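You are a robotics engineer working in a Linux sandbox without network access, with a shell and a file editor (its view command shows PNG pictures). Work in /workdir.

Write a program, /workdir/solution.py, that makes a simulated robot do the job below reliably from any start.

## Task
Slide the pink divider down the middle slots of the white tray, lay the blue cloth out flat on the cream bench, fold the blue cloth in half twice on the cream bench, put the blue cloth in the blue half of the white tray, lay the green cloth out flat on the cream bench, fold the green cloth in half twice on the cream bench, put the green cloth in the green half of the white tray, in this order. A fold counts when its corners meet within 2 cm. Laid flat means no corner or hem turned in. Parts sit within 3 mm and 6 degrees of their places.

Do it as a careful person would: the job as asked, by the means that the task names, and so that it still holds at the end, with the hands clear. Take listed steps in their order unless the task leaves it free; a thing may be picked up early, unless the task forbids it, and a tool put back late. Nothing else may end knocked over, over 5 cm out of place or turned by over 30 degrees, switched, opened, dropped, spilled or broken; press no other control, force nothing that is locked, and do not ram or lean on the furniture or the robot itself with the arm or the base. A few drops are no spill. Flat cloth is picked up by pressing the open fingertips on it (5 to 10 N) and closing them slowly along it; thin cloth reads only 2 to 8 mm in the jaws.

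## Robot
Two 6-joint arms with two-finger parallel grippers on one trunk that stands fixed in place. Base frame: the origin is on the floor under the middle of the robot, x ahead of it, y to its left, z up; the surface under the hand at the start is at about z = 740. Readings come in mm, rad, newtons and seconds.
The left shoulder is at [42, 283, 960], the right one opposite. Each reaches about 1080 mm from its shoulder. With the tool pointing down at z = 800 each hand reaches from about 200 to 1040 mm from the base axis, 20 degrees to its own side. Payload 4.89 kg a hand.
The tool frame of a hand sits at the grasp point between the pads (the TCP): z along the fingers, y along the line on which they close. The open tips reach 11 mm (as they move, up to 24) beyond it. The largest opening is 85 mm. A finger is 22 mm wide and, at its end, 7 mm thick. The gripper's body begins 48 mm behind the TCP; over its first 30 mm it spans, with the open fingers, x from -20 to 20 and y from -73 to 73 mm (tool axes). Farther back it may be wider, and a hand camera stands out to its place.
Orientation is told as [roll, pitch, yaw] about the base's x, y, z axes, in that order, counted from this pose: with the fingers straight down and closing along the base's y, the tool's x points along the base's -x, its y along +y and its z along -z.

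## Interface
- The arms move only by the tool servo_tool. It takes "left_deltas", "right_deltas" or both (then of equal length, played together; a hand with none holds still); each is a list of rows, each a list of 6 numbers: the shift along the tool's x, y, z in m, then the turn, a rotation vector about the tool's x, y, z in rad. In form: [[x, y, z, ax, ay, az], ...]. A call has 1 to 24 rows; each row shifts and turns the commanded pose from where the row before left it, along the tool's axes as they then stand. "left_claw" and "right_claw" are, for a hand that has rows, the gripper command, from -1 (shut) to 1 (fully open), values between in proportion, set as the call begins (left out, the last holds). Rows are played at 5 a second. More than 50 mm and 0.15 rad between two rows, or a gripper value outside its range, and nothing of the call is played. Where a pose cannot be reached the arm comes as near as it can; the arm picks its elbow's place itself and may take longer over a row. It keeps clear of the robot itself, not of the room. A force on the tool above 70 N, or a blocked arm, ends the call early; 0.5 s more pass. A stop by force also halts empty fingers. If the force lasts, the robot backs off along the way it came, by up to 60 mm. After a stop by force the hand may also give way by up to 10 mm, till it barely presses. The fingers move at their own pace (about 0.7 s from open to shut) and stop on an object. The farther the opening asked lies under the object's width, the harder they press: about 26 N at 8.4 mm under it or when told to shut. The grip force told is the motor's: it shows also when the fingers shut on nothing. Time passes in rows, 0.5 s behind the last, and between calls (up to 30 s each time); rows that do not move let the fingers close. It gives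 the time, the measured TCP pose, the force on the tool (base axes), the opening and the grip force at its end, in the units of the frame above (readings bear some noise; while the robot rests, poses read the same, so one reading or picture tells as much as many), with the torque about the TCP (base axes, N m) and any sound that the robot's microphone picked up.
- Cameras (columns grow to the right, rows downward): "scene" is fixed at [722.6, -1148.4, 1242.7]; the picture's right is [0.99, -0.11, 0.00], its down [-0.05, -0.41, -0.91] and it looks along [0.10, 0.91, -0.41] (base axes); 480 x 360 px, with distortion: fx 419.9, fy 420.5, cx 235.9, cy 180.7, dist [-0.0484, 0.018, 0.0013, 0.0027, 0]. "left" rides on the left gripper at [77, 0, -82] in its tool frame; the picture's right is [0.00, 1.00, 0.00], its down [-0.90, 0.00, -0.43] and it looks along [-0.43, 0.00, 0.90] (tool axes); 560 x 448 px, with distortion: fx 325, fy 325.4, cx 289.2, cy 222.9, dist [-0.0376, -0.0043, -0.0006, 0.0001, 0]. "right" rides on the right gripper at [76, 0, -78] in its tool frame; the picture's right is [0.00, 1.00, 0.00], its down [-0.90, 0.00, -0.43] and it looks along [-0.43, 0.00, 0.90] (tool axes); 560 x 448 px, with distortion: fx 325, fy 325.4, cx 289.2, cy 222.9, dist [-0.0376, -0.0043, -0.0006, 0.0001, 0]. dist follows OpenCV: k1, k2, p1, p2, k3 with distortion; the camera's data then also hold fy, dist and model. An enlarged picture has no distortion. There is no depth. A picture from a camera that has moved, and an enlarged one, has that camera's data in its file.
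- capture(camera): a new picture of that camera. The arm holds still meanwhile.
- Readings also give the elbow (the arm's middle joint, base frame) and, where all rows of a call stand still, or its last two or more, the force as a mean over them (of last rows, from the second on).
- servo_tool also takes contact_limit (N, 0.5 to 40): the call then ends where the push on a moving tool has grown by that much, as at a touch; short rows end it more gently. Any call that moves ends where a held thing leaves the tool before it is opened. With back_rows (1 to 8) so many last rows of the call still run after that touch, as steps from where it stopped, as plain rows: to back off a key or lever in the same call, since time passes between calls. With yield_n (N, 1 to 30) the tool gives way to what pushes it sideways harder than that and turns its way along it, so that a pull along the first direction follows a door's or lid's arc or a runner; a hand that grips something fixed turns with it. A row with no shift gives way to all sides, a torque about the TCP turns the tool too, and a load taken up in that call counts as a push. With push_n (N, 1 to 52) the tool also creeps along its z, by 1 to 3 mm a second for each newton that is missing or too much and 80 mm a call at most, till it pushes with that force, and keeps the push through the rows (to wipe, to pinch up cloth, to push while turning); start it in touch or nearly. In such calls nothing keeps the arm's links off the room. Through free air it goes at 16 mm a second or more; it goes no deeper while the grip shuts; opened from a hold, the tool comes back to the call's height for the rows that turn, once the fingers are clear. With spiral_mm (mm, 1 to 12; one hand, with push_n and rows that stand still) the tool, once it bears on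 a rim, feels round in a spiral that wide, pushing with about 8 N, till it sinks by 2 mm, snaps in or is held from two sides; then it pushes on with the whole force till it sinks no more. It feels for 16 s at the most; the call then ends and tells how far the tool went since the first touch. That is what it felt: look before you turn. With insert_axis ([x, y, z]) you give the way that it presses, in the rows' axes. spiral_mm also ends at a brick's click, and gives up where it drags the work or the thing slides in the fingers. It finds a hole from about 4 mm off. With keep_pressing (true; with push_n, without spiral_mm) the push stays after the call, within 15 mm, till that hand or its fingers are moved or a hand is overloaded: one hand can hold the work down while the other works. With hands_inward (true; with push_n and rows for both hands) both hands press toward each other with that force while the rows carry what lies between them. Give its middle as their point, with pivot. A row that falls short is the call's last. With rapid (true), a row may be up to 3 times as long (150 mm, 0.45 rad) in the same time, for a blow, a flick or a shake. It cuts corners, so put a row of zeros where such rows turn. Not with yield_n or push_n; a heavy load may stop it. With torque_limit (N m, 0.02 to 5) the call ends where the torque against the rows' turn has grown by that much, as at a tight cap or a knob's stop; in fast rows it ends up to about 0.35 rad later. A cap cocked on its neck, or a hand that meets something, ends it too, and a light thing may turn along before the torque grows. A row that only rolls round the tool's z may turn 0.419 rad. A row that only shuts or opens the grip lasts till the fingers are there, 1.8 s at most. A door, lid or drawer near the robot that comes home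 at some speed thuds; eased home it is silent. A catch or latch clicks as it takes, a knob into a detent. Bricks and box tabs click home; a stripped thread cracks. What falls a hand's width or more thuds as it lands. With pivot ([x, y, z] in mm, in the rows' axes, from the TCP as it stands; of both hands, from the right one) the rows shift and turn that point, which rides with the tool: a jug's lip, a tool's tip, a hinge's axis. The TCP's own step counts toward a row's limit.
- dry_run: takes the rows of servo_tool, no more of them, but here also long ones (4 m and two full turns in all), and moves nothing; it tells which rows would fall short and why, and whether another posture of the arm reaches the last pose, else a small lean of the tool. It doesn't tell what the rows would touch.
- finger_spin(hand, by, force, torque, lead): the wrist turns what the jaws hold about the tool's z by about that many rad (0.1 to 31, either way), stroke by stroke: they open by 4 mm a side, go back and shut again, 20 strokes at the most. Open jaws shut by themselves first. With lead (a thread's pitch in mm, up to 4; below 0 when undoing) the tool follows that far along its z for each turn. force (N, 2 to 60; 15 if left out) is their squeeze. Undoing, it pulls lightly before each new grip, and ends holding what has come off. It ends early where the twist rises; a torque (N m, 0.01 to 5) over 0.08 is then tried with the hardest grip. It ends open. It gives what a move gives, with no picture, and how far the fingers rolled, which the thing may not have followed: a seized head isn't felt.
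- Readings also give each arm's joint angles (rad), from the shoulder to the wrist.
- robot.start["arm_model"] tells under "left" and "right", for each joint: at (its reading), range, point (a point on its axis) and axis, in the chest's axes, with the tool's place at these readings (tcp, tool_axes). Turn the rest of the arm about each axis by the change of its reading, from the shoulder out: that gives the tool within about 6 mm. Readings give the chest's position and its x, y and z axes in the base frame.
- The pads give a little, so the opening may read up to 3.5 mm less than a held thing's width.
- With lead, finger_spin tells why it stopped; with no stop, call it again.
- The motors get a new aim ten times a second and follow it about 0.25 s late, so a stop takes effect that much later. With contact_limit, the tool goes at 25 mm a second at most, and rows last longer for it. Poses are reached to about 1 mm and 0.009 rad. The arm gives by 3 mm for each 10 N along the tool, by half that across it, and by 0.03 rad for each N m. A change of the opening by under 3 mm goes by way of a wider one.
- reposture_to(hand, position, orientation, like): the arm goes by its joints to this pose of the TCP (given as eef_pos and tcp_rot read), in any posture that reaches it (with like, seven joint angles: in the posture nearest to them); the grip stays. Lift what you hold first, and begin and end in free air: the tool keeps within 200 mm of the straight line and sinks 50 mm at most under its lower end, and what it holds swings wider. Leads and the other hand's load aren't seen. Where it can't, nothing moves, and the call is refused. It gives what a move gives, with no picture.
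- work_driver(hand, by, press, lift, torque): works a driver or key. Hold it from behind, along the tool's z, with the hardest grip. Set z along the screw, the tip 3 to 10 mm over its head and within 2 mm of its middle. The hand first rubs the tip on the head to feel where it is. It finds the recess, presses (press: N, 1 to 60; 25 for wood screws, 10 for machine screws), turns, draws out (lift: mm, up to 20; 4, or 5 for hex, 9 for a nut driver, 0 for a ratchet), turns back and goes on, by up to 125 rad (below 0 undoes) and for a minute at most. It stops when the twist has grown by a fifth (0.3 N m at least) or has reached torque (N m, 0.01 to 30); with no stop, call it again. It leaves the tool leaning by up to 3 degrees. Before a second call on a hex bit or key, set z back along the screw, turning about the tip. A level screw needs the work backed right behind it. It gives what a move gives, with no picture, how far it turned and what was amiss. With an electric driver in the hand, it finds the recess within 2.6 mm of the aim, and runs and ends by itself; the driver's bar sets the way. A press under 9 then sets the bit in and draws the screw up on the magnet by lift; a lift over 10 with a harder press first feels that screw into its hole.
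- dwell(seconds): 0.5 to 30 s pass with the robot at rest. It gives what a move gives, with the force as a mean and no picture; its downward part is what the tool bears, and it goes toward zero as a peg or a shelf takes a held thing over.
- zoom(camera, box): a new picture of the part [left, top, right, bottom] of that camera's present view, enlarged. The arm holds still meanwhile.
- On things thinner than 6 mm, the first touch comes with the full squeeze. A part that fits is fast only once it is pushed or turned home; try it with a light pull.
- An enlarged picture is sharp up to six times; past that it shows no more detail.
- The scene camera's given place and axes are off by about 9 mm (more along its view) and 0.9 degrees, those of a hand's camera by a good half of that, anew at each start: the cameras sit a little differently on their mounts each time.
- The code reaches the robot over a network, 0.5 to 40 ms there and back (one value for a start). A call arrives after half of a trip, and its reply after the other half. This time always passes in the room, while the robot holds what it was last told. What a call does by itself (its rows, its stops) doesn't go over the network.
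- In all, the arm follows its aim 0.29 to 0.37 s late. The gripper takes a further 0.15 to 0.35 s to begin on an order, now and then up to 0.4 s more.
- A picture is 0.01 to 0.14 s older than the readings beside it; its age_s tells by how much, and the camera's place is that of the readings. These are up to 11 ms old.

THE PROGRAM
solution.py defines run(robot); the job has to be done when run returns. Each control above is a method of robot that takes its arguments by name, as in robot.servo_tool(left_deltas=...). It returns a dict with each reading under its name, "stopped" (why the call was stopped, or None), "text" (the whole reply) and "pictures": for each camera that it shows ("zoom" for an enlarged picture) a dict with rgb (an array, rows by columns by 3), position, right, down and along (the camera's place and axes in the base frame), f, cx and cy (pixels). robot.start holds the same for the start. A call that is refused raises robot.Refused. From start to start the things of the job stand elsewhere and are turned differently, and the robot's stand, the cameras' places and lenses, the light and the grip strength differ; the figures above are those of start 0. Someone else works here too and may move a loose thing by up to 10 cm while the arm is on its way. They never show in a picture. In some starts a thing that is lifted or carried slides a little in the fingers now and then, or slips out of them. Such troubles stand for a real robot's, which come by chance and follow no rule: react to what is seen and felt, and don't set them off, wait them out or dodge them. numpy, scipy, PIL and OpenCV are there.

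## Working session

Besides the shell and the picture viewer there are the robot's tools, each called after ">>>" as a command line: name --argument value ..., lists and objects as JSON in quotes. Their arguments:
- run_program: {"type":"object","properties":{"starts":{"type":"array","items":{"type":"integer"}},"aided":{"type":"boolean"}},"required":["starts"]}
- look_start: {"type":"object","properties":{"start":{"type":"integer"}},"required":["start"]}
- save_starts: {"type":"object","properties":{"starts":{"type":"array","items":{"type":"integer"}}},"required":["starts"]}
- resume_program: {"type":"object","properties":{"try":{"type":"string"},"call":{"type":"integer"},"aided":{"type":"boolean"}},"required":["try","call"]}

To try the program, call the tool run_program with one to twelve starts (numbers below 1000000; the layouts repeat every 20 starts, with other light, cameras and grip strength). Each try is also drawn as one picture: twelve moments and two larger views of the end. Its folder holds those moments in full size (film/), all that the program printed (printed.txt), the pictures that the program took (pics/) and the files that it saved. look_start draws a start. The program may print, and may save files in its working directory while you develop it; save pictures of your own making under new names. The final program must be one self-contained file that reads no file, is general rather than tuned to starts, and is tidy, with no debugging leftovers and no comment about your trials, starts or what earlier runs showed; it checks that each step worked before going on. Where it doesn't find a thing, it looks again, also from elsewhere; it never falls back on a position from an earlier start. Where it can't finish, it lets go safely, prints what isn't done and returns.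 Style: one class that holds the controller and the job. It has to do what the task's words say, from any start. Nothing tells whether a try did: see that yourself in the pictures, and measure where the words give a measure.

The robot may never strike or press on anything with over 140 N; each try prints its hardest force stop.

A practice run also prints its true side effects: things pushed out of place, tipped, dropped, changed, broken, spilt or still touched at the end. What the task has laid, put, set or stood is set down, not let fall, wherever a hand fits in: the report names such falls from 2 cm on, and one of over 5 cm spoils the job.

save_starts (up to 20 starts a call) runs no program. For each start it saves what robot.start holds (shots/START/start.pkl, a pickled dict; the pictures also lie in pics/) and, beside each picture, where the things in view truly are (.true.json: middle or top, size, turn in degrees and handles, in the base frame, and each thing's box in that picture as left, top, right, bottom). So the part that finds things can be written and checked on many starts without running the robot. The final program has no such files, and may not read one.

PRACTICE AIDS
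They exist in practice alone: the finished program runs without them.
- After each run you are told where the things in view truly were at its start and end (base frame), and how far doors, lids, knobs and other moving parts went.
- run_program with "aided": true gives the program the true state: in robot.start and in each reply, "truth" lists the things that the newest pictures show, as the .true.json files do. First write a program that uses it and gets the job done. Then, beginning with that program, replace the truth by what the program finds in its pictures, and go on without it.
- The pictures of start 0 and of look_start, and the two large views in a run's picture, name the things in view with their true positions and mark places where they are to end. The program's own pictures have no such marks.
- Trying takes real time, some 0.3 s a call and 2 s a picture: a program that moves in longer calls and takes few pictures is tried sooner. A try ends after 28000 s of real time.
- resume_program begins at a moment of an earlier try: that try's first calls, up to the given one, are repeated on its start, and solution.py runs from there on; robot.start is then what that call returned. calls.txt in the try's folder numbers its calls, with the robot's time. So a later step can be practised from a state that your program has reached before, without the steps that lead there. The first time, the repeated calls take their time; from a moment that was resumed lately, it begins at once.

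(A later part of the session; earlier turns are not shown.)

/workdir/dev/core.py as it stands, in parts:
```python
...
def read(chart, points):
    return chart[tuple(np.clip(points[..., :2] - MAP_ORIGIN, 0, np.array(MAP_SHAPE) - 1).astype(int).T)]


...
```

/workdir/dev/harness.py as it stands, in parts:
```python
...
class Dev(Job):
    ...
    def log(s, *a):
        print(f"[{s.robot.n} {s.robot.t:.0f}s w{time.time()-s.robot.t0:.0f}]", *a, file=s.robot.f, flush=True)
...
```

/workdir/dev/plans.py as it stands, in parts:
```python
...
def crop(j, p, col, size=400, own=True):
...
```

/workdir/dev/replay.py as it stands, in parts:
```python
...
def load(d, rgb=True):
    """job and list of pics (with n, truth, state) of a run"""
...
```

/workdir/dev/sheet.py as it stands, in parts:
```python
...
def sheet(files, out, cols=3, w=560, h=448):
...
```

```bash
cd /workdir; cat dev/cloth.py dev/flat.py
```

```text
    def pressing(self, grips, gap, height=0.0):
        return {hand: (self.at(point, touching(axes, gap) + height), axes) for hand, (point, axes) in grips.items()}

    def press(self, grips, gap, force):
        self.move(self.pressing(grips, gap, 14), jaws=dict.fromkeys(grips, gap), speed=120)
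        self.move(self.pressing(grips, gap), contact_limit=force)
        self.set_jaws(dict.fromkeys(grips, gap), rest=2, push_n=force)

    def lay(self, stages, thickness, **options):
        """Carry the cloth through these stages, draw the fingers off its hem, and pat the hem down."""
        self.carry(stages, **options)
        self.note("laid"); self.show(self.col)
        self.let_go(stages[-1], 20, 32)
        self.pre()
        self.play([self.pressing(stages[-1], 20, 45)])
        self.play([self.pressing(stages[-1], 20, thickness)], contact_limit=4)
        self.rise(stages[-1], 45, speed=100)

    def carry(self, stages, **options):
        if min(map(self.opening, stages[0])) < CLOTH_IN_JAWS:
            raise RuntimeError("the cloth is not in the fingers")
        if not self.play(stages, **options) or min(map(self.opening, stages[0])) < CLOTH_IN_JAWS:
            self.note("lost", stages[0])
            raise RuntimeError("the cloth slipped from the fingers")

    def hoisted(self, hand, point, height, axes):
        """The pose this high above the point, or as much nearer to the arm's own side as it has to be."""
        points = np.linspace(self.at(point, height), self.at([580, 300 * SIDE[hand]], height), 40)
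        return next((p for p in points if self.arm(hand, (p, axes))[0] > 20), points[-1]), axes

    def shake_out(self, colour, point):
        """Pinch the cloth here, let it hang, and draw it out along the bench. Gives the way to the corner that hung lowest."""
        tool = attitude(wrap(self.tray[3], 180))
        hand = max(HANDS, key=lambda h: (self.reaches(h, (point, tool)), SIDE[h] * point[1]))
        self.alone(self.pressing({hand: (point, tool)}, PINCH_GAP, 70), jaws={hand: PINCH_GAP})
        self.press({hand: (point, tool)}, PINCH_GAP, PINCH_FORCE)
        self.set_jaws({hand: 4.5}, rest=3, push_n=PINCH_FORCE)
        self.set_jaws({hand: 0}, rest=3)
        self.held[hand] = colour
        self.note("pinched", [hand]); self.log("*shake")
        onward, middle = way(90 * SIDE[hand]), self.work_spot(colour, 125, 270)
        self.carry([{hand: self.hoisted(hand, point, height, tool)} for height in (100, 395)], ease=True)
        self.carry([{hand: self.hoisted(hand, middle - 200 * onward, 395, tool)}], ease=True, rest=2)
        self.carry([{hand: self.hoisted(hand, middle + run * onward, height, tool)} for run, height in ((-150, 310), (90, 60), (140, 15))], speed=180)
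        self.let_go([hand])
        self.things[colour] = rectangle(middle, 0, HEM / 2)
        return -onward

    def inside(self, ring, inset):
        """A map of where fingertips can press on the cloth, this far within its outline."""
        chart = (depths(footprint(ring) & self.top) > inset) & (depths(footprint(self.tray_ring()) == 0) > 50)
        if not chart.any():
            raise RuntimeError("too little of the cloth lies free on the bench")
        return chart

    def unfold(self, colour):
        """Hang the cloth up by any end, and then by the corner that this brings out."""
        toward = way(self.dice.uniform(0, 360))
        for _ in range(2):
            points = self.cells(self.inside(self.find_cloth(colour)[1], 18))
            toward = self.shake_out(colour, points[np.argmax(points @ toward)])

    def pin(self, ring, outward):
        """The point and gap at which the fingertips press on the cloth as far as can be from its outward side."""
        chart = self.inside(ring, 12)
        points, across = self.cells(chart), np.cross(UP, outward)
        choices = []
        for gap in (0, 30, 60):
            on_cloth = read(chart, points + (gap / 2 + 3) * across + 0.5) & read(chart, points - (gap / 2 + 3) * across + 0.5)
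            merit = 0.6 * gap - points @ outward - 0.006 * ((points - points.mean(0)) @ across) ** 2 - 1e3 * ~on_cloth
            choices.append((merit.max(), gap, merit.argmax()))
        _, gap, best = max(choices)
        return points[best], gap

    def sliding(self, point, yaw, pivot, path):
        """The hand and its poses that press at this point and take the cloth's pivot through these places and turns."""
        marks = [np.r_[pivot, 0]] + [np.r_[place, turn] for place, turn in path]
        steps = np.vstack([np.linspace(a, b, 1 + int(abs(b[3] - a[3]) // 10), endpoint=False) for a, b in zip(marks, marks[1:])] + marks[-1:])
        choices = []
        for hand, flip in product(HANDS, (0, 180)):
            poses = [(step[:3] + spin(UP, step[3]) @ (point - pivot), attitude(yaw + flip + step[3])) for step in steps]
            margins, rolls = np.array([self.arm(hand, pose)[:2] for pose in poses]).T
            choices.append((min(margins.min() - 10, 165 - np.abs(np.unwrap(rolls, period=360)).max()), hand, poses))
        spare, hand, poses = max(choices, key=lambda choice: choice[0])
        if spare < 0:
            raise RuntimeError("the cloth cannot be slid there")
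        return hand, poses

    def slide(self, colour, gap, hand, poses):
        """Press the fingertips on the cloth and take it through these poses, unless it has been moved meanwhile."""
        self.alone(self.pressing({hand: poses[0]}, gap, 105), jaws={hand: gap}, rest=1)
        if not self.unmoved(colour, hand):
            return False
        self.press({hand: poses[0]}, gap, SLIDE_FORCE)
        sunk = self.tip(hand)[2] - self.bench
        self.move({hand: [(self.at(point, sunk), axes) for point, axes in poses[1:]]}, speed=SLIDE_SPEED, push_n=SLIDE_FORCE)
        self.note("slid", [hand])
        return True

    def draw_in(self, hand, start, end):
        """Draw the hanging cloth onto the bench step by step. If it catches on the edge, let it out again."""
        for _ in range(80):
            force, here = np.array(self.state[hand + "_ft_force"]), self.at(self.tip(hand))
            left = np.linalg.norm(end - here)
            if left < 5:
                return
            caught = -force @ self.inward > 1.7 + 0.25 * force[2]
            self.log("*caught" if caught else "drag", round((here - self.edge) @ self.inward), force)
            step = start - here if caught else min(left, 24) * unit(end - here)
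            self.move({hand: (self.tip(hand) + step, None)}, speed=65, push_n=SLIDE_FORCE)

    def detour(self, colour, start, end):
        """The point to pass between these two so that the cloth keeps farthest from the other things."""
        def crowding(via):
            shifts = np.vstack([np.linspace(start, via, 12), np.linspace(via, end, 12)]) - start
            return (np.maximum(60 - read(room, self.things[colour][::10] + shifts[:, None]), 0) ** 2).sum()

        room = depths(self.obstacles(colour) == 0)
        step = ((end - start) @ self.inward) * self.inward
        return min([(start + end) / 2, start + step, end - step], key=crowding)

    def drape(self, colour, ring, outward):
        """Pin one side of the cloth, slide the rest over the bench's edge so that its folds drop open, and draw it back."""
        point, gap = self.pin(ring, outward)
        middle, spot = (ring.min(0) + ring.max(0)) / 2, self.work_spot(colour, 190, 190)
        turn = wrap(heading(-self.inward) - heading(outward))
        pinned = spot + spin(UP, turn) @ (point - middle)
        depth = (pinned - self.edge) @ self.inward
        room, bar = depths(self.obstacles(colour) == 0), pinned + np.outer(np.linspace(-HEM, HEM, 15) / 2, np.cross(UP, self.inward))
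        back = next((d for d in range(240, 310, 5) if read(room, bar + (d + 35 - depth) * self.inward).min() < 5), 310)
        self.log("drape", round(heading(outward)), "spot", spot[:2], "back", back)
        path = [(self.detour(colour, middle, spot), 0), (spot, 0)] + [(spot + (d - depth) * self.inward, turn) for d in (depth, 30, back)]
        hand, poses = self.sliding(point, heading(outward), middle, path)
        if self.slide(colour, gap, hand, poses[:-1]):
            self.draw_in(hand, poses[-2][0], poses[-1][0])
            self.rise([hand], 70)
            self.things[colour] = ring - ring.mean(0) + pinned + (back - depth - 0.45 * HEM) * self.inward

    def flat_corners(self, ring):
        """The corners of the cloth if it lies open and flat."""
        corners, misfit = self.quad(ring)
        sides = np.linalg.norm(corners - np.roll(corners, 1, 0), axis=1)
        diagonals = np.linalg.norm(corners[:2] - corners[2:], axis=1)
        self.log("quad", sides, diagonals, round(misfit, 1), round(np.sqrt(area(ring))))
        return corners if misfit < 11 and np.ptp(sides) < 15 and np.ptp(diagonals) < 15 and area(ring) > 0.965 * HEM ** 2 else None

    def flatten(self, colour):
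        """Hang one side of the cloth after another over the edge until it lies flat. Gives its corners."""
        sizes = []
        for _ in range(20):
            pic, ring = self.find_cloth(colour)
            self.show(colour, "look")
            flat = self.flat_corners(ring)
            if flat is not None:
                return flat
            sizes.append(area(ring) / HEM ** 2)
            if len(sizes) == 1:
                self.drape(colour, ring, self.hem_direction(pic, ring))
            elif len(sizes) > 8 or len(sizes) > 2 and sizes[-1] < min(0.62, sizes[-3] + 0.05):
                self.unfold(colour)
                sizes = []
            else:
                self.drape(colour, ring, way(wrap(cv2.minAreaRect(ring[:, :2].astype(np.float32))[2], 90, heading(self.inward) - 90)))
        raise RuntimeError(f"the {colour} cloth would not lie flat")
```

```bash
cd /workdir; cat dev/fold.py dev/harness.py dev/f4.py dev/ed.py
```

```text
    def sides(self, colour, outward, size, slack):
        """Look at the cloth, which must be a neat rectangle this wide and deep. Gives its outward and its opposite corners."""
        corners, misfit = self.quad(self.find_cloth(colour)[1], 0.42)
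        near, far = facing(corners, outward)
        lengths = np.linalg.norm([near[0] - near[1], far[0] - far[1], *(near - far)], axis=1)
        self.show(colour, "look"); self.log("quad", lengths, np.linalg.norm(corners[:2] - corners[2:], axis=1), round(misfit, 1), 0)
        if misfit > slack or np.abs(lengths - np.repeat(size, 2)).max() > slack + 4:
            raise RuntimeError(f"the {colour} cloth does not lie neatly")
        return near, far

    def overhang(self, colour, near, far, reach):
        """Slide the cloth until the side between its near corners stands this far out over the bench's edge."""
        line = np.cross(UP, self.inward)
        lengths = np.linalg.norm(near - far, axis=1)
        size = np.linalg.norm(far[0] - far[1]), lengths.mean()
        spot = self.work_spot(colour, 125, 165)
        place = spot + ((self.edge - spot) @ self.inward + size[1] / 2 - reach) * self.inward
        for attempt in range(5):
            middle, outward = (near + far).mean(0) / 2, unit((near - far).sum(0) + np.cross(UP, (near + far)[0] - (near + far)[1]))
            turn = wrap(heading(-self.inward) - heading(outward))
            if attempt: self.log("*out", np.round((self.edge - near) @ self.inward - reach), round(turn))
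            if np.abs((self.edge - near) @ self.inward - reach).max() < 5 + 2 * attempt and abs(turn) < 4 and abs((place - middle) @ line) < 25:
                return near, far
            path = [(spot, turn), (place, turn)] if abs(turn) > 45 else [(place, turn)]
            hand, poses = self.sliding(middle, heading(outward) + 90 * (size[1] > 1.5 * size[0]), middle, path)
            if self.slide(colour, 80, hand, poses):
                self.rise([hand], 70)
                self.things[colour], outward = self.things[colour] - middle + place, -self.inward
            near, far = self.sides(colour, outward, size, 22)
            near = far + [length * unit(a - b) for length, a, b in zip(lengths, near, far)]
        raise RuntimeError(f"the {colour} cloth would not lie at the bench's edge")

    def scooping(self, grips, out, height, gap):
        """The poses that hold the tips of the lower fingers this far out from the bench's edge and above it."""
        return {hand: (self.at(point, height) - out * self.inward + axes @ [0, np.sign(axes[2, 1]) * gap / 2, shortening(gap)], axes)
                for hand, (point, axes) in grips.items()}

    def clamp(self, colour, grips):
        """Bring the lower fingers under the overhanging hem, raise it, and shut the jaws on it."""
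        self.alone(self.scooping(grips, 22, 30, OPEN), jaws=dict.fromkeys(grips, OPEN), rest=1)
        if not self.unmoved(colour, next(iter(grips))):
            raise RuntimeError(f"the {colour} cloth has been moved")
        self.play([self.scooping(grips, 22, -42, OPEN)])
        for out, height, gap in ((2, -42, OPEN), (2, 0, OPEN), (2, 4, 55), (-1, 7, 25), (-7, 12, 0)):
            self.play([self.scooping(grips, out, height, gap)], speed=70, jaws=dict.fromkeys(grips, gap), rest=1)
        self.note("pinched", grips)
        self.held.update(dict.fromkeys(grips, colour))
        if max(map(self.opening, grips)) > 8:
            raise RuntimeError(f"the {colour} cloth is bunched in the fingers")

    def fold(self, colour, near, far, width):
        """Take the near corners at the bench's edge and lay them on the far ones. Gives the crease's ends and those corners."""
        def tool(hand, lean):
            return leaned(leaned(attitude(heading(-SIDE[hand] * line)), SIDE[hand] * line, SPLAY), self.inward, lean)

        def stage(part, height, lean):
            return {hand: (self.at(point, height), tool(hand, lean)) for hand, point in zip(HANDS, starts + part * (ends - starts))}

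        line = np.cross(UP, self.inward)
        near, far = self.overhang(colour, near, far, FOLD_OVERHANG)
        rims = np.array([crossing((b, a - b), (self.edge, line)) for a, b in zip(near, far)])
        together = np.outer([1, -1], unit(far[1] - far[0]))
        inset = min(20, *(np.linalg.norm(left - right) / 2 - 48 for left, right in (rims, far)))
        starts = rims + inset * together
        ends = far + (inset - 1.5) * together + [(HEM - 1 - np.linalg.norm(a - b)) * unit(a - b) for a, b in zip(rims, far)]
        self.clamp(colour, stage(0, 0, -SCOOP_TILT))
        self.carry([stage(0.2, 62, -25), stage(0.42, 108, -5), stage(0.55, 110, 5)], speed=100)
        self.lay([stage(0.8, 56, 30), stage(0.96, 20, FOLD_LEAN), stage(1, 14, FOLD_LEAN)], 2.2 * HEM / width, speed=100)
        try: return self.sides(colour, -self.inward, (width, HEM / 2 - 1), 12)
        finally: self.meet(colour, 1 if width > 200 else 2)

    def stow(self, colour, near, far):
        """Take the folded cloth by its open end, close to its four corners, and lay it in its half of the tray."""
        def lifted(run, height, tilt):
            return {hand: (self.at(point + run * self.inward, height), leaned(attitude(heading(line)), self.inward, -tilt))}

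        def stage(short, height, lean):
            return {hand: (end - short * onward + height * UP, leaned(attitude(heading(onward) - 90), onward, lean))}

        hand, line = self.tray_hand(), np.cross(UP, self.inward)
        near, far = self.overhang(colour, near, far, STOW_OVERHANG)
        self.find_tray(hand)
        left, right = (crossing((b, a - b), (self.edge, line)) for a, b in zip(near, far))
        point, onward = right + 45 * line, way(wrap(self.tray[3] + 90, 180, 90))
        aside = ((point - (left + right) / 2) @ line) * np.cross(onward, UP)
        end = self.compartment(colour) + aside + (HEM / 4 - 2 - STOW_OVERHANG) * onward
        self.clamp(colour, lifted(0, 0, SCOOP_TILT))
        self.carry([lifted(10, 70, CARRY_LEAN), lifted(70, 170, CARRY_LEAN)], speed=100)
        self.carry([stage(95, 175, CARRY_LEAN)], speed=130, ease=True, rest=2)
        if self.coloured(hand, colour, rectangle(self.compartment(colour), self.tray[3], 80)) < 0.8:
            raise RuntimeError("the tray has been moved")
        descent = (95, 130, CARRY_LEAN), (85, 108, CARRY_LEAN), (46, 55, CARRY_LEAN), (11, 22, STOW_LEAN), (0, 15, STOW_LEAN)
        self.lay([stage(*step) for step in descent], TRAY_FLOOR + 4.4, speed=80)
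        del self.things[colour]

    def inspect(self, colour):
        """Look at the cloth's half of the tray. Gives a map of the cloth, and whether it lies smoothly within the half."""
        self.find_tray(self.tray_hand())
        view = self.plan_view(self.watch(self.tray_hand(), self.compartment(colour), 330), TRAY_FLOOR)
        mask, middle = colour_mask(view, colour), self.square(colour, 45) > 0
        covered = mask[middle].mean() > 0.985
        spilt = mask > self.square(colour, 103)
        shade = cv2.GaussianBlur(np.log(view.sum(2, np.float32) + 10), (0, 0), 1.2)
        ridge = np.percentile(np.hypot(*np.gradient(shade))[middle], 99)
        self.show(colour, "look"); self.meet(colour, 2); self.log("*seen", round(mask[middle].mean(), 3), spilt.sum(), round(float(ridge), 3))
        return mask if covered else spilt, covered and ridge < 0.06 and not self.blobs(spilt, least=150)

    def retrieve(self, colour):
        """Take the cloth back to the bench if any of it lies in or on the tray."""
        mask = self.inspect(colour)[0]
        if (mask & footprint(self.tray_ring())).sum() > 500:
            depth = depths(mask & self.top) * (depths(self.tray_walls() == 0) > 42)
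            if not depth.any():
                raise RuntimeError(f"the {colour} cloth is caught on the tray's wall")
            self.shake_out(colour, self.cells(depth == depth.max())[0])

    def put_down(self):
        """Lower onto the bench whatever the hands still hold, and let go."""
        for hand in sorted(self.held, key=self.opening):
            if len(self.held) == 1 and self.opening(hand) > CLOTH_IN_JAWS and self.tip(hand)[2] > self.bench + 40:
                self.alone({hand: (self.work_spot(self.held[hand]) + 75 * UP, attitude(heading(-self.axes(hand)[:, 0])))}, speed=120)
                self.rise([hand], -65, contact_limit=4)
            self.let_go([hand])

    def put_away(self, colour):
        for attempt in range(5):
            try:
                if attempt:
                    self.retrieve(colour)
                self.variant(colour)
                near, far = facing(self.flatten(colour), -self.inward)
                self.done.add(f"lay the {colour} cloth out flat")
                crease, hems = self.fold(colour, near, far, HEM)
                crease, hems = self.fold(colour, *np.stack([hems, crease], 1), HEM / 2)
                self.done.add(f"fold the {colour} cloth twice")
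                self.stow(colour, hems[::-1], crease[::-1])
                if self.inspect(colour)[1]:
                    self.done.add(f"put the {colour} cloth in the tray")
                    return
                raise RuntimeError(f"the {colour} cloth does not lie neatly in the tray")
            except RuntimeError as trouble:
                print(f"Starting over: {trouble}.")
                self.trouble(trouble)
                self.done.discard(f"fold the {colour} cloth twice")
                self.put_down()
        raise RuntimeError(f"the {colour} cloth could not be put away")

    def run(self):
        try:
            self.calibrate()
            self.survey()
            self.keep()
            self.insert_divider()
            self.done.add(STEPS[0])
            for colour in COLOURS:
                self.put_away(colour)
        except (RuntimeError, self.robot.Refused) as trouble:
            self.trouble(trouble)
            print(f"Stopped: {trouble}. Not done: {'; '.join(step for step in STEPS if step not in self.done)}.")
        with suppress(RuntimeError, self.robot.Refused):
            self.put_down()
            self.alone({})


import time, os, re, pickle
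np.set_printoptions(precision=1, suppress=True, linewidth=220)
class Spy:
    def __init__(s, robot):
        s.r = robot; s.start = robot.start; s.Refused = robot.Refused; s.n = 0; s.t0 = time.time(); s.truth = {}; s.eat(robot.start)
        s.f = open("log.txt", "w"); s.rec = open("rec.pkl", "wb")
    def eat(s, r):
        for t in r.get("truth") or []: s.truth[t["name"]] = t
        if "time_s" in r: s.t = r["time_s"]
    def __getattr__(s, name):
        def call(**kw):
            r = getattr(s.r, name)(**kw); s.n += 1; s.eat(r)
            pickle.dump((s.n, name, kw, {k: v for k, v in r.items() if k != "pictures"}, {c: dict(p, rgb=None) for c, p in r.get("pictures", {}).items()}), s.rec); s.rec.flush()
            return r
        return call
class Dev(Job):
    def __init__(s, robot):
        super().__init__(Spy(robot))
        m = re.search(r"start(\d+)", os.getcwd()); s.no = int(m.group(1)) if m else 0
        s.sc = robot.start.get("pictures", {}).get("scene")
    def log(s, *a):
        print(f"[{s.robot.n} {s.robot.t:.0f}s w{time.time()-s.robot.t0:.0f}]", *a, file=s.robot.f, flush=True)
    def note(s, tag="", hands=HANDS):
        r = s.state
        s.log(tag, *[f"{h[0]}:{s.tip(h)} F{np.array(r.get(h+'_mean force', r[h+'_ft_force']))} w{r[h+'_gripper_width']} g{r[h+'_grip_force']}" for h in hands], (r["stopped"] or "")[:90])
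    def own(s, colour):
        t = s.robot.truth.get(colour + " cloth")
        return None if t is None else np.array(t["own_corners"])
    def show(s, colour, tag=""):
        t = s.robot.truth.get(colour + " cloth")
        if t:
            c = s.own(colour); s.log("  TRUE", tag, c.astype(int).tolist(), t["lies_open"], t["top_z"], np.linalg.norm(c - np.roll(c, -1, 0), axis=1))
    def true_corner(s, colour, p):
        c = s.own(colour)
        if c is None: return ""
        d = np.linalg.norm(c[:, :2] - p[:2], axis=1); return f"c{d.argmin()}:{d.min():.0f}"
    def meet(s, colour, n):
        c = s.own(colour)
        if c is None: return
        D = np.linalg.norm(c[:, None] - c, axis=2)
        if n: s.log(f"*m{n}", np.round(min([D[0, 1], D[2, 3]], [D[0, 3], D[1, 2]], key=sum) if n == 1 else D.max()).astype(int))
    def caught(s, colour):
        c = s.own(colour)
        if c is None: return
        s.log("*in", *[np.round((min(c, key=lambda p: np.linalg.norm(p - s.tip(h))) - s.tip(h)) * [1, SIDE[h], 1]).astype(int) for h in HANDS])
    zooms = False
    def keep(s):
        pickle.dump((s.mount, s.tray, s.bench), open("cal.pkl", "wb")); cv2.imwrite("top.png", s.top * 255); s.log("edge", s.edge, s.inward)
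    def trouble(s, e):
        import traceback
        s.log("TROUBLE", str(e), " < ".join(f"{f.name}:{f.lineno}" for f in traceback.extract_tb(e.__traceback__)[::-1]))
    def variant(s, colour):
        s.col = colour; s.log("*" + colour)
    def pre(s):
        c = s.own(s.col)
        if c is not None: s.log("*z%d" % (c[:, 2].max() - 740)); s.show(s.col, "pre")
    def diag(s, tag, colour=None):
        c = s.own(colour or s.col)
        if c is not None: s.log("*" + tag, np.round(np.linalg.norm(c[:2] - c[2:], axis=1)).astype(int))
    col = "blue"
    def resume(s, d):
        s.mount, s.tray, s.bench = pickle.load(open(f"/workdir/runs/{d}/cal.pkl", "rb")); s.top = (cv2.imread(f"/workdir/runs/{d}/top.png", 0) > 0).astype(np.uint8)
        s.edge, s.inward = s.at([454, 0]), way(0); s.top[:204] = 0
        s.k = int(re.search(r"/(\d+)_start", os.getcwd()).group(1))
    def quick(s):
        f = f"/workdir/cals/{s.no}.pkl"
        s.calibrate(); pickle.dump((s.mount, s.tray, s.bench), open("cal.pkl", "wb"))
        t = s.robot.truth["pink divider"]; s.things["stand"] = rectangle(np.array(t["centre"]), t["yaw"], np.array([89, 25]))
        s.survey(); cv2.imwrite("top.png", s.top * 255)
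    def scene(s, p, size=400):
        if s.sc is None: s.sc = s.robot.capture(camera="scene")["pictures"]["scene"]
        c = s.sc
        d = np.array(p) - c["position"]; z = d @ c["along"]
        u, v = c["cx"] + c["f"] * (d @ c["right"]) / z, c["cy"] + c["f"] * (d @ c["down"]) / z
        r = c["f"] * size / 2 / z
        try: s.robot.zoom(camera="scene", box=[int(x) for x in (max(0, u - r * 1.25), max(0, v - r), min(480, u + r * 1.25), min(360, v + r))])
        except s.robot.Refused as e: s.log("zoom refused", e)
def run(robot):
    import traceback
    s = Dev(robot)
    try: main(s)
    except Exception as e: s.log("CRASH", " < ".join(f"{f.name}:{f.lineno}" for f in traceback.extract_tb(e.__traceback__)[::-1]), repr(e))
def main(s):
    s.run()
import re
def edit(name, *pairs):
    p = f"/workdir/dev/{name}.py"; s = open(p).read()
    for a, b in zip(pairs[::2], pairs[1::2]):
        assert s.count(a) == 1, (s.count(a), a); s = s.replace(a, b)
    open(p, "w").write(s)
def method(name, meth, text):
    p = f"/workdir/dev/{name}.py"; s = open(p).read()
    m = re.search(r"^    def %s\(.*?(?=^    def |\Z)" % meth, s, re.S | re.M); assert m, meth
    open(p, "w").write(s[:m.start()] + (text.strip("\n") + "\n\n" if text else "") + s[m.end():])
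```

```bash
cd /workdir; sed -n 248,286p dev/see.py; cat dev/brief.py dev/layers.py dev/trays.py; ls runs | tail -30
```

```text
        back, ahead = np.roll(ring, 12, 0) - ring, np.roll(ring, -12, 0) - ring
        angles = (heading(back.T) - heading(ahead.T)) % 360
        seen = self.in_sight(pic, ring)
        found = [(np.inf, -self.inward)]
        for i in np.flatnonzero((angles == minimum_filter1d(angles, 31, mode="wrap")) & (angles < 165)):
            sides = [fit_line(ring.take(i + sign * np.arange(5, 30), 0, mode="wrap")) for sign in (1, -1)]
            a, b = sides[0][1], sides[1][1]
            angle = (heading(b) - heading(a)) % 360
            if angle > 165 or not seen.take(range(i - 24, i + 25), mode="wrap").all():
                continue
            blunt = np.linalg.norm(crossing(*sides) - ring[i])
            point = crossing(*sides) if blunt < 4 else ring[i]
            near, far = (self.shade(pic, [point + run * edge + side * np.cross(edge, UP) for run in range(5, 36, 3) for side, edge in ((out, a), (-out, b))])
                         for out in (5, 22))
            ruffle = self.shade(pic, [point + u * a + v * b for u in range(6, 30, 3) for v in range(6, 42 - u, 3)]).std()
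            flaws = np.array([(angle - 87) / (10 if angle > 87 else 14), np.clip(blunt - 2, 0, 6) / 2, max(side[2] for side in sides) / 0.8,
                              max(np.mean(far - near), 0) / 0.12, ruffle / 0.12])
            found.append((flaws @ flaws, a))
        return min(found, key=lambda choice: choice[0])[1]

    def extremes(self, ring):
        """The indices of the outline's four outermost points."""
        box = cv2.boxPoints(cv2.minAreaRect(ring[:, :2].astype(np.float32)))
        return np.sort((ring[:, :2] @ np.array([unit(box[k] - box[k - 1]) + unit(box[k] - box[k - 3]) for k in range(4)]).T).argmax(0))

    def quad(self, ring, share=7 / 8):
        """The corners of the quadrangle fitted to this share of the sides next to each, and its greatest distance from the outline."""
        marks = self.extremes(ring)
        spans = np.diff(np.r_[marks, marks[0] + len(ring)])
        if spans.min() < 40:
            return ring[marks], np.inf
        runs = [np.arange(int(share * span / 7), int(share * span)) for span in spans]
        corners = np.array([crossing(*(fit_line(ring.take(mark + run, 0, mode="wrap")) for run in (runs[k], -runs[k - 1])))
                            for k, mark in enumerate(marks)])
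        rim = np.vstack([np.linspace(corners[k - 1], corners[k], 150) for k in range(4)])
        distances = np.linalg.norm(ring[:, None] - rim, axis=2)
        return corners, max(distances.min(0).max(), distances.min(1).max())

    def find_cloth(self, colour):
import sys, glob, re
for d in sorted(glob.glob(f"/workdir/runs/{sys.argv[1]}_*"), key=lambda d: int(d.split("start")[1])):
    out = []
    for l in open(d + "/log.txt"):
        m = re.match(r"\[(\d+) (\d+)s w(\d+)\] (.*)", l.rstrip())
        if not m: continue
        n, t, w, l = m.groups()
        if l.startswith("pinched"): out.append("w" + "/".join(re.findall(r" w([0-9.]+)", l)))
        elif l.startswith("drape"): out.append("d")
        elif l.startswith(("TROUBLE", "CRASH")): out.append(f"#{n}!" + l[:130])
        elif l.startswith("*"): out.append(("\n  " if l.startswith(("*blue", "*green")) else "") + re.sub(r"\s+", " ", l[1:]).replace("[ ", "["))
    print(d.split("_")[-1], f"{t}s w{w}:", " ".join(out).replace("d d", "dd").replace("d d", "dd"))
import sys,re,glob,numpy as np
np.set_printoptions(precision=0,suppress=True,linewidth=220)
rows=[]
for d in sorted(glob.glob(f"/workdir/runs/{sys.argv[1]}")):
    for part in re.split(r"\*(?:blue|green)",open(d+"/log.txt").read())[1:]:
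        ev=[]
        for l in part.split("\n"):
            m=re.search(r"TRUE (\w*) (\[\[.*\]\])",l)
            if m: ev.append((m.group(1),np.array(eval(m.group(2)),float)))
        I=[i for i,e in enumerate(ev) if e[0]==""]
        if len(I)<3 or len(ev)<I[2]+2: continue
        mv=[ev[i][1][:,2]>ev[i][1][:,2].mean() for i in I[:2]]
        L=[np.flatnonzero((mv[0]==a)&(mv[1]==b))[0] for a,b in ((0,0),(1,0),(1,1),(0,1))]
        def rel(c,u,v): c=c[L]; r=c[1:]-c[0]; return np.r_[r@u,r@v]
        X,Y=np.eye(3)[:2]; k=2 if ev[I[1]+1][0]=="pre" else 1
        c=ev[I[0]+k][1][L]; f1=np.r_[(c[1]-c[0])[:2]*[1,-1 if c[0,1]<0 else 1],(c[2]-c[3])[:2]*[1,-1 if c[3,1]<0 else 1],0,c[0,1]]
        s=np.sin(np.radians(45))
        rows.append([f1,rel(ev[I[1]+1][1],X,Y),rel(ev[I[1]+k][1],X,Y),rel(ev[I[2]-1][1],np.array([-s,0,-s]),-Y),rel(ev[I[2]][1],np.array([0,.5,.87]),-X),rel(ev[I[2]+1][1],Y,-X),rel(ev[I[2]+k][1],Y,-X)])
        if len(sys.argv)>2: print(d[-3:],*[r.astype(int) for r in np.array(rows[-1])[[2,3,5,6]]])
R=np.array(rows); np.set_printoptions(precision=1)
for i,n in enumerate(("fold1 (x,out)x2","fold2 pre","fold2","edge","held","tray pre","tray")): print(f"{n:16}",R[:,i].mean(0),R[:,i].std(0))
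import sys, re; sys.path.insert(0,'/workdir/dev')
from replay import *
from sheet import sheet
ims=[]
for d in sorted(glob.glob(f"/workdir/runs/{sys.argv[1]}"), key=lambda d: int(d.split("start")[1])):
    j,pics=load(d); P={p["n"]:p for p in pics}; v=""
    for l in open(d+"/log.txt"):
        m=re.search(r"\*(blue|green)(.*)",l)
        if m: col,v=m.group(1),m.group(2).split()[-1:]
        m=re.match(r"\[(\d+) .*\*seen (\S+) \S+ (\S+)",l)
        if m and float(m.group(2))>0.95:
            p=P[int(m.group(1))]; view=j.plan_view(p,6)[:,:,::-1].copy(); t=p["truth"].get(col+" cloth"); D=""
            if t:
                c=np.array(t["own_corners"]); D=int(np.linalg.norm(c[:,None]-c,axis=2).max())
                for q in c: cv2.circle(view,tuple(np.round(q[:2]-S.MAP_ORIGIN)[::-1].astype(int).tolist()),1,(0,0,255),-1)
            im=cv2.resize(cv2.getRectSubPix(view,(200,200),tuple((j.compartment(col)[:2]-S.MAP_ORIGIN)[::-1].tolist())),(400,400),interpolation=cv2.INTER_CUBIC)
            cv2.putText(im,f"s{d.split('start')[1]} {' '.join(v)} {D} {m.group(3)}",(3,392),0,0.9,(0,255,255),2); ims.append((v,len(ims),im))
w=int(sys.argv[3]); sheet([i[2] for i in sorted(ims,key=lambda i:i[:2])],"/workdir/view/s.png",int(sys.argv[2]),w,w)
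036_start5
036_start6
036_start7
037_start119
038_start119
039_start119
040_start119
041_start119
042_start119
043_start119
044_start119
045_start119
046_start119
047_start119
048_start119
049_start119
050_start119
051_start119
052_start200
052_start201
052_start202
052_start203
052_start204
052_start205
052_start206
052_start207
052_start208
052_start209
052_start210
052_start211
```

```bash
cd /workdir; cp -r dev old/dev_052; cd dev; python3 brief.py 052
```

```text
start200 678s w2059: home 0.4 
  blue dd out [5. -0.] 0 w1.4/1.7 z2 m1 [4 11] out [-7. 5.] 1 out [-7. 5.] 1 w1.8/2.1 z3 m2 13 out [-2. -3.] 0 w3.0 z7 m2 15 seen 1.0 0 0.01 
  green dddddd out [3. 1.] 0 w1.5/1.3 z2 m1 [7 4] out [-4. 2.] 0 w2.0/2.0 z4 m2 7 out [-0. -2.] 0 w3.2 z8 m2 10 seen 1.0 0 0.013
start201 614s w1831: home 0.4 
  blue dd out [2. 2.] 0 w1.7/1.7 z2 m1 [12 10] out [-7. 5.] 1 out [-7. 5.] 1 w1.9/2.2 z3 m2 13 out [5. -2.] 0 w3.1 z7 m2 14 seen 1.0 0 0.013 
  green ddd out [5. 4.] 0 w1.4/1.7 z2 m1 [1 8] out [-9. 8.] 2 out [-8. 5.] 1 w1.6/1.6 z4 m2 9 out [2. -1.] 0 w3.2 z9 m2 6 seen 1.0 0 0.016
start202 574s w1686: home 1.3 
  blue dd out [3. 1.] 0 w1.6/1.7 z5 m1 [7 7] out [-9. 1.] 1 out [-6. 4.] 0 w2.1/2.1 z3 m2 9 out [1. 0.] 0 w3.3 z8 m2 13 seen 1.0 0 0.013 
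  green ddd out [3. 0.] 0 w1.5/1.3 z2 m1 [5 9] out [-6. 2.] 1 w2.7/2.0 z4 m2 11 out [0. -2.] 0 w3.1 z8 m2 13 seen 1.0 0 0.014
start203 657s w2004: home 0.3 
  blue ddd #134!TROUBLE the blue cloth does not lie neatly sides:1015 < overhang:1036 < fold:1067 < put_away:1140 m2 381 seen 0.89 7285 0.19 
  blue dd out [3. 3.] 0 w1.6/1.6 z4 m1 [2 10] out [-5. 5.] 1 w2.0/1.9 z4 m2 12 out [-0. -3.] 0 w3.5 z8 m2 13 seen 1.0 0 0.015 
  green ddd out [2. 1.] 0 w1.8/1.4 z15 m1 [12 11] out [-4. 8.] 2 out [-6. 4.] 1 w2.4/2.1 z14 m2 14 out [-1. -1.] 1 w3.1 z11 m2 13 seen 1.0 0 0.016
start204 655s w1974: home 0.5 
  blue dddd out [3. 1.] 0 w1.6/1.7 z16 m1 [3 18] out [-6. 2.] 1 w1.9/1.8 z6 m2 6 out [0. -2.] -1 w3.2 z10 m2 8 seen 1.0 0 0.015 
  green dddd out [-2. 2.] 0 w1.7/1.6 z4 m1 [5 4] out [-8. 5.] 2 out [-7. 5.] 1 w1.9/1.9 z4 m2 10 out [-1. -0.] 0 w3.2 z9 m2 9 seen 1.0 0 0.014
start205 576s w1652: home 0.0 
  blue dd out [5. 2.] -1 w1.4/1.6 z2 m1 [5 8] out [-10. 4.] 1 out [-7. 7.] 1 w2.0/2.0 z3 m2 11 out [1. 1.] 0 w3.1 z7 m2 8 seen 1.0 0 0.014 
  green ddd out [2. 4.] 0 w1.6/1.2 z2 m1 [0 5] out [-4. 4.] 0 w2.1/1.7 z5 m2 12 out [-1. -1.] 1 w3.2 z10 m2 19 seen 1.0 0 0.015
start206 560s w1677: home 0.1 
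  blue dd out [3. 3.] 0 w1.6/1.6 z2 m1 [6 3] out [-9. 2.] 1 out [-5. 4.] 1 w2.1/2.1 z4 m2 7 out [-4. -4.] 0 w3.5 z7 m2 9 seen 1.0 0 0.013 
  green ddd out [4. 5.] 0 w1.8/1.7 z2 m1 [6 13] out [-5. 2.] 1 w2.1/2.1 z4 m2 15 out [2. -5.] -1 w3.1 z10 m2 25 seen 1.0 0 0.014
start207 531s w1591: home -0.1 
  blue dd out [6. 5.] 0 w1.7/1.4 z2 m1 [8 5] out [-6. 4.] 1 w2.0/1.9 z4 m2 14 out [-1. -1.] 1 w2.8 z9 m2 14 seen 1.0 0 0.012 
  green ddd out [2. -0.] 0 w1.6/1.7 z2 m1 [2 7] out [-5. 2.] 1 w2.0/1.9 z4 m2 12 out [0. -2.] 0 w3.3 z8 m2 9 seen 1.0 0 0.014
start208 744s w2335: home 0.0 
  blue dddd out [3. -0.] 0 w1.6/8.1 #162!TROUBLE the blue cloth is bunched in the fingers clamp:1056 < fold:1073 < put_away:1140 m2 386 seen 0.883 5283 0.181 
  blue dddd out [3. 2.] 0 w1.7/1.4 z2 m1 [2 4] out [-3. 3.] 1 w1.9/2.0 z3 m2 5 out [1. -4.] -1 w3.0 z7 m2 7 seen 1.0 0 0.011 
  green dd out [5. 2.] -1 w1.7/1.9 z2 m1 [1 6] out [-5. 2.] 0 w2.1/1.9 z7 m2 6 out [-1. -2.] 1 w2.9 z11 m2 9 seen 1.0 0 0.015
start209 565s w1827: home 1.0 
  blue dddd out [-1. 2.] 0 w1.7/1.6 z16 m1 [1 16] out [-6. 5.] 2 w2.1/2.1 z4 m2 9 out [4. -3.] -1 w2.8 z7 m2 24 seen 1.0 0 0.013 
  green dd out [5. 1.] 0 w1.5/1.7 z2 m1 [3 11] out [-8. 3.] 1 out [-7. 4.] 1 w2.2/2.0 z5 m2 11 out [-4. 1.] 0 w2.9 z9 m2 14 seen 1.0 0 0.014
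start210 697s w2151: home 1.3 
  blue dddd out [2. 1.] 0 w2.0/1.9 z21 m1 [2 22] out [-4. 4.] 0 w2.2/2.0 z4 m2 8 out [5. -3.] -1 w3.1 z8 m2 9 seen 1.0 0 0.021 
  green ddddd out [2. -0.] 0 w1.5/1.5 z10 m1 [8 7] out [-6. 2.] 1 w2.0/1.9 z6 m2 8 out [3. -1.] 1 w2.9 z11 m2 12 seen 1.0 0 0.015
start211 1153s w3566: home 1.4 
  blue ddd w12.3 shake w2.4 shake dddd w1.9 shake w12.4 shake ddddd out [2. 4.] 0 w1.6/1.5 z18 m1 [21 12] out [-7. 1.] 1 w1.9/1.9 z9 m2 16 out [3. -2.] 0 w3.5 z13 m2 17 seen 1.0 0 0.026 
  green dd w4.2 shake w1.9 shake ddddd out [3. 4.] 0 w1.8/1.8 z12 m1 [11 15] out [-8. 3.] 1 out [-5. 5.] 1 w2.0/1.9 z3 m2 14 out [2. -3.] 0 w3.1 z8 m2 11 seen 1.0 0 0.025
```

```bash
cd /workdir/dev; cat replay.py sheet.py plans.py; for s in 204 210 211 203 208; do echo == $s; grep -n -E "quad|TRUE|\*(blue|green|m1|z)|TROUBLE" ../runs/052_start$s/log.txt | awk '/\*green/{exit} {print}' | cut -c1-200 | grep -B7 -m1 -E "\*m1|TROUBLE"; done
```

```text
import sys, glob, json, pickle, cv2, numpy as np
sys.path.insert(0, '/workdir/dev'); sys.path.insert(0, '/workdir')
from rec import rec
import solution as S
class R0:
    Refused = Exception
    def __init__(s, st): s.start = st
def load(d, rgb=True):
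    """job and list of pics (with n, truth, state) of a run"""
    R = rec(d); j = S.Job(R0(R[0][3])); out = []; truth = {}
    caps = [r for r in R if r[1] == "capture" and r[2]["camera"] != "scene"]
    files = sorted((f for f in glob.glob(d + "/pics/*.png") if f.endswith(("left.png", "right.png"))), key=lambda f: int(f.split("/")[-1].split("_")[0]))
    pos = [json.load(open(f[:-4] + ".json"))["position"] for f in files]; k = 0
    for n, name, kw, r, pics in R:
        for t in r.get("truth") or []: truth[t["name"]] = t
        if "left_eef_pos" in r: j.state = r
        if name == "capture" and kw["camera"] != "scene":
            h = kw["camera"]; o = S.OTHER[h]
            m = [i for i in range(k, len(files)) if np.abs(np.array(pos[i]) - pics[h]["position"]).max() < 0.06]
            if not m: continue
            k = m[0] + 1; f = files[m[0]]
            out.append(dict(pics[h], rgb=cv2.imread(f)[:, :, ::-1].copy() if rgb else None, hand=h, opening=j.opening(h), balls=j.arm(o, j.pose(o))[2], n=n, truth=dict(truth), state=j.state, file=f))
    try: j.mount, j.tray, j.bench = pickle.load(open(d + "/cal.pkl", "rb"))
    except Exception: pass
    return j, out
import sys, cv2, numpy as np, os
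def sheet(files, out, cols=3, w=560, h=448):
    ims = []
    for f in files:
        im = cv2.imread(f) if isinstance(f, str) else f
        k = min(w / im.shape[1], h / im.shape[0]); im = cv2.resize(im, None, fx=k, fy=k, interpolation=cv2.INTER_AREA if k < 1 else cv2.INTER_CUBIC)
        c = np.zeros((h, w, 3), np.uint8); c[:im.shape[0], :im.shape[1]] = im[:h, :w]
        if isinstance(f, str): cv2.putText(c, os.path.basename(f)[:-4], (3, 14), 0, 0.5, (0, 0, 255), 1, cv2.LINE_AA)
        ims.append(c)
    while len(ims) % cols: ims.append(ims[0] * 0)
    cv2.imwrite(out, np.vstack([np.hstack(ims[i:i + cols]) for i in range(0, len(ims), cols)]))
if __name__ == "__main__":
    cols, w = int(sys.argv[1]), int(sys.argv[2])
    sheet(sys.argv[3:], "/workdir/view/s.png", cols, w, int(w * 0.8))
import sys, glob, re; sys.path.insert(0, '/workdir/dev')
from replay import *
from sheet import sheet
def crop(j, p, col, size=400, own=True):
    v = j.plan_view(p)[:, :, ::-1].copy(); t = p["truth"].get(col + " cloth")
    m = S.colour_mask(v[:, :, ::-1], col)
    if t:
        c = np.array(t["own_corners"])[:, :2]; mid = (np.array(t["corners"])[:, :2].min(0) + np.array(t["corners"])[:, :2].max(0)) / 2
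        for i, q in enumerate(c): 
            u = tuple(np.round(q - S.MAP_ORIGIN)[::-1].astype(int).tolist()); cv2.circle(v, u, 2, (0, 0, 255), -1); cv2.putText(v, str(i), u, 0, 0.7 * size / 400, (0, 0, 255), 2 if size > 300 else 1)
    else:
        try: r = j.outline(p, col); mid = (r.min(0) + r.max(0))[:2] / 2
        except RuntimeError: mid = j.tray[:2] + (96 if col == "green" else -96) * S.way(j.tray[3])[:2]
    return cv2.getRectSubPix(v, (size, size), tuple((mid - S.MAP_ORIGIN)[::-1].tolist()))
if __name__ == "__main__":
    ims = []
    for d in sorted(glob.glob(f"/workdir/runs/{sys.argv[1]}"), key=lambda d: int(d.split("start")[1])):
        j, pics = load(d); P = {p["n"]: p for p in pics}; col = "blue"
        for l in open(d + "/log.txt"):
            if "*green" in l: col = "green"
            m = re.match(r"\[(\d+) .*TRUE (%s)" % sys.argv[2], l)
            if m and int(m.group(1)) in P:
                im = crop(j, P[int(m.group(1))], col, int(sys.argv[5]) if len(sys.argv) > 5 else 400); im = cv2.resize(im, (400, 400), interpolation=cv2.INTER_CUBIC); cv2.putText(im, f"s{d.split('start')[1]} #{m.group(1)} {m.group(2)}", (3, 24), 0, 0.9, (0, 255, 255), 2); ims.append(im)
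    w = int(sys.argv[4]); sheet(ims, "/workdir/view/s.png", int(sys.argv[3]), w, w)
== 204
83:[154 229s w629]   TRUE look [[436, 134, 733], [447, -133, 725], [709, -138, 741], [706, 134, 741]] 0.97 745.0 [267.3 262.5 272.  270.1]
84:[154 229s w629] quad [267.8 265.7 261.5 262.4] [372.8 375. ] 9.2 0
89:[164 246s w685]   TRUE  [[692, 133, 770], [698, -133, 772], [713, -139, 741], [709, 133, 741]] 0.53 772.0 [266.1  35.  272.   33.6]
90:[166 248s w695] *z16
91:[166 248s w695]   TRUE pre [[706, 135, 741], [707, -131, 756], [713, -139, 741], [708, 133, 741]] 0.53 756.0 [266.4  18.  272.    2.8]
92:[171 256s w712]   TRUE look [[706, 135, 741], [707, -131, 756], [713, -139, 741], [708, 133, 741]] 0.53 756.0 [266.4  18.  272.    2.8]
93:[171 256s w712] quad [275.9 269.5 132.6 132.8] [303.2 303.3] 5.5 0
94:[171 256s w712] *m1 [ 3 18]
== 210
83:[154 236s w657]   TRUE look [[434, 132, 735], [441, -139, 730], [712, -138, 741], [703, 132, 741]] 0.98 748.0 [271.1 271.2 270.1 269.1]
84:[154 236s w657] quad [273.5 264.9 261.6 265.5] [373.9 379.5] 6.7 0
89:[164 254s w716]   TRUE  [[692, 130, 770], [700, -133, 763], [714, -139, 741], [708, 132, 741]] 0.52 770.0 [263.2  26.8 271.1  33.2]
90:[166 257s w727] *z21
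91:[166 257s w727]   TRUE pre [[706, 132, 742], [705, -130, 761], [715, -139, 741], [708, 132, 741]] 0.52 761.0 [262.7  24.1 271.1   2.2]
92:[171 265s w744]   TRUE look [[706, 133, 741], [706, -131, 759], [715, -139, 741], [708, 132, 741]] 0.52 759.0 [264.6  21.7 271.1   2.2]
93:[171 265s w744] quad [280.9 270.4 133.  135.6] [304.6 308.5] 5.4 0
94:[171 265s w744] *m1 [ 2 22]
== 211
230:[390 577s w1863]   TRUE look [[706, 132, 741], [442, 129, 726], [440, -139, 728], [701, -137, 741]] 0.96 750.0 [264.4 268.  261.3 269. ]
231:[390 577s w1863] quad [270.3 265.5 262.2 255.3] [377.5 367.3] 7.2 0
236:[400 594s w1914]   TRUE  [[707, 133, 741], [690, 130, 761], [682, -133, 768], [707, -135, 741]] 0.52 768.0 [ 26.4 263.2  36.9 268. ]
237:[402 597s w1924] *z18
238:[402 597s w1924]   TRUE pre [[707, 133, 741], [695, 125, 758], [696, -138, 743], [707, -135, 741]] 0.52 758.0 [ 22.3 263.4  11.6 268. ]
239:[407 605s w1945]   TRUE look [[707, 133, 741], [695, 124, 756], [696, -138, 743], [707, -135, 741]] 0.52 757.0 [ 21.2 262.3  11.6 268. ]
240:[407 605s w1945] quad [279.2 267.5 132.4 133.2] [305.6 302. ] 4.4 0
241:[407 605s w1945] *m1 [21 12]
== 203
29:[82 126s w281] quad [148.  268.6 254.1 281.4] [362.8 308.1] 40.4 230
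45:[104 158s w414]   TRUE look [[775, -148, 741], [777, 13, 741], [502, 24, 741], [498, -145, 741]] 0.68 754.0 [161.  275.2 169.  277. ]
46:[104 158s w414] quad [188.2 278.4 175.2 270.4] [330. 328.] 4.4 223
62:[125 185s w515]   TRUE look [[513, -220, 742], [777, -209, 741], [770, 64, 741], [499, 45, 741]] 0.98 752.0 [264.2 273.1 271.7 265.4]
63:[125 185s w515] quad [264.6 265.8 268.6 274.7] [382.4 376.7] 6.4 268
66:[134 198s w552]   TRUE look [[454, -152, 741], [695, -150, 741], [719, 122, 741], [443, 119, 741]] 0.94 759.0 [241.  273.1 276.  271.2]
67:[134 198s w552] quad [270.6 270.1 272.8 241.5] [378.1 367.4] 13.4 0
68:[134 198s w552] TROUBLE the blue cloth does not lie neatly sides:1015 < overhang:1036 < fold:1067 < put_away:1140
== 208
46:[102 157s w417] quad [209.2 280.7 175.7 269.9] [343.8 326.9] 18.4 229
62:[123 186s w526]   TRUE look [[504, -204, 742], [733, -165, 752], [776, 65, 741], [503, 62, 741]] 0.94 756.0 [232.5 234.2 273.  266. ]
63:[123 186s w526] quad [267.2 249.8 270.2 285.3] [389.5 367.8] 32.4 265
79:[145 215s w637]   TRUE look [[500, 65, 741], [501, -202, 741], [778, -204, 742], [771, 70, 741]] 0.97 747.0 [267.  277.  274.1 271. ]
80:[145 215s w637] quad [268.1 274.4 268.5 273.8] [382.3 384.8] 5.7 271
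83:[154 226s w667]   TRUE look [[436, 134, 733], [452, -133, 724], [710, -136, 742], [706, 135, 741]] 0.98 746.0 [267.6 258.6 271.  270.1]
84:[154 226s w667] quad [268.9 266.2 263.9 260. ] [371.7 377.1] 7.4 0
88:[162 239s w701] TROUBLE the blue cloth is bunched in the fingers clamp:1056 < fold:1073 < put_away:1140
```

```bash
cd /workdir/dev; cat > flats.py <<'E'
import sys, glob, re; sys.path.insert(0, '/workdir/dev')
from replay import *
from sheet import sheet
from plans import crop
ims=[]
for d in sorted(glob.glob(f"/workdir/runs/{sys.argv[1]}"), key=lambda d: int(d.split("start")[1])):
    j,pics=load(d); P={p["n"]:p for p in pics}; L=open(d+"/log.txt").read().split("\n"); col="blue"; last=None
    for i,l in enumerate(L):
        if "*green" in l: col="green"
        m=re.match(r"\[(\d+) .*quad .*\] (\S+) (\d+)$",l)
        if m and int(m.group(3))>0: last=(int(m.group(1)),m.group(2),m.group(3))
        elif m and last:
            p=P[last[0]]; t=p["truth"][col+" cloth"]
            im=crop(j,p,col,330); im=cv2.resize(im,(400,400),interpolation=cv2.INTER_CUBIC)
            cv2.putText(im,f"s{d.split('start')[1]} {last[1]} {last[2]} {t['lies_open']} z{t['top_z']-740:.0f}",(3,200),0,0.8,(0,255,255),2); ims.append(im); last=None
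            print(d[-3:],col,t['lies_open'],t['top_z']-740, end=" | ")
w=int(sys.argv[3]); sheet(ims,"/workdir/view/s.png",int(sys.argv[2]),w,w)
E
python3 flats.py '052_*' 7 270; python3 - <<'E'
import json,glob
f=sorted(glob.glob('/workdir/shots/0/pics/*.true.json'))[0]
print([t for t in json.load(open(f)) if 'cloth' in str(t)][:1] if isinstance(json.load(open(f)),list) else json.load(open(f)))
E
```

```text
200 blue 1.0 4.0 | 200 green 0.99 7.0 | 201 blue 0.99 8.0 | 201 green 0.99 16.0 | 202 blue 0.99 6.0 | 202 green 1.0 10.0 | 203 blue 0.98 12.0 | 203 blue 1.0 7.0 | 203 green 1.0 8.0 | 204 blue 1.0 7.0 | 204 green 1.0 7.0 | 205 blue 0.99 6.0 | 205 green 1.0 11.0 | 206 blue 0.98 4.0 | 206 green 1.0 10.0 | 207 blue 0.98 8.0 | 207 green 1.0 7.0 | 208 blue 0.97 7.0 | 208 blue 0.99 8.0 | 208 green 1.0 8.0 | 209 blue 0.99 6.0 | 209 green 0.99 9.0 | 210 blue 0.99 9.0 | 210 green 0.99 6.0 | 211 blue 0.99 10.0 | 211 green 1.0 12.0 | {'time_s': 0.0, 'things': [{'name': 'pink divider', 'centre': [882.0, -98.0, 769.0], 'size': [178.0, 8.0, 50.0], 'yaw': -117.0, 'tilt': 0, 'foot_top_z': [744.0, 794.0], 'box': [-8, 279, 91, 338]}, {'name': 'blue cloth', 'centre': [591.0, 192.0, 758.0], 'corners': [[504.0, 197.0, 743.0], [645.0, 73.0, 770.0], [692.0, 172.0, 748.0], [570.0, 300.0, 745.0]], 'top_z': 796.0, 'own_corners': [[541.0, 289.0, 742.0], [538.0, 195.0, 741.0], [585.0, 93.0, 741.0], [669.0, 233.0, 742.0]], 'lies_open': 0.31, 'box': [153, -18, 378, 175]}, {'name': 'cream bench', 'top': [768.0, -76.0, 740.0], 'size': [1098.0, 620.0], 'yaw': -90.0}, {'name': 'blue half of the white tray', 'top': [582.0, -386.0, 743.0], 'size': [176.0, 176.0], 'yaw': -90.0}, {'name': 'green cloth', 'centre': [808.0, 244.0, 755.0], 'corners': [[731.0, 222.0, 778.0], [809.0, 119.0, 741.0], [899.0, 269.0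, 746.0], [850.0, 372.0, 741.0]], 'top_z': 788.0, 'own_corners': [[793.0, 214.0, 745.0], [809.0, 119.0, 741.0], [855.0, 172.0, 741.0], [855.0, 356.0, 741.0]], 'lies_open': 0.37, 'box': [220, 204, 406, 318]}, {'name': 'green half of the white tray', 'top': [774.0, -386.0, 743.0], 'size': [176.0, 176.0], 'yaw': -90.0}, {'name': 'white cloth tray', 'centre': [678.0, -386.0, 758.0], 'size': [188.0, 380.0, 36.0], 'yaw': -90.0, 'tilt': 0, 'foot_top_z': [740.0, 776.0]}]}
```

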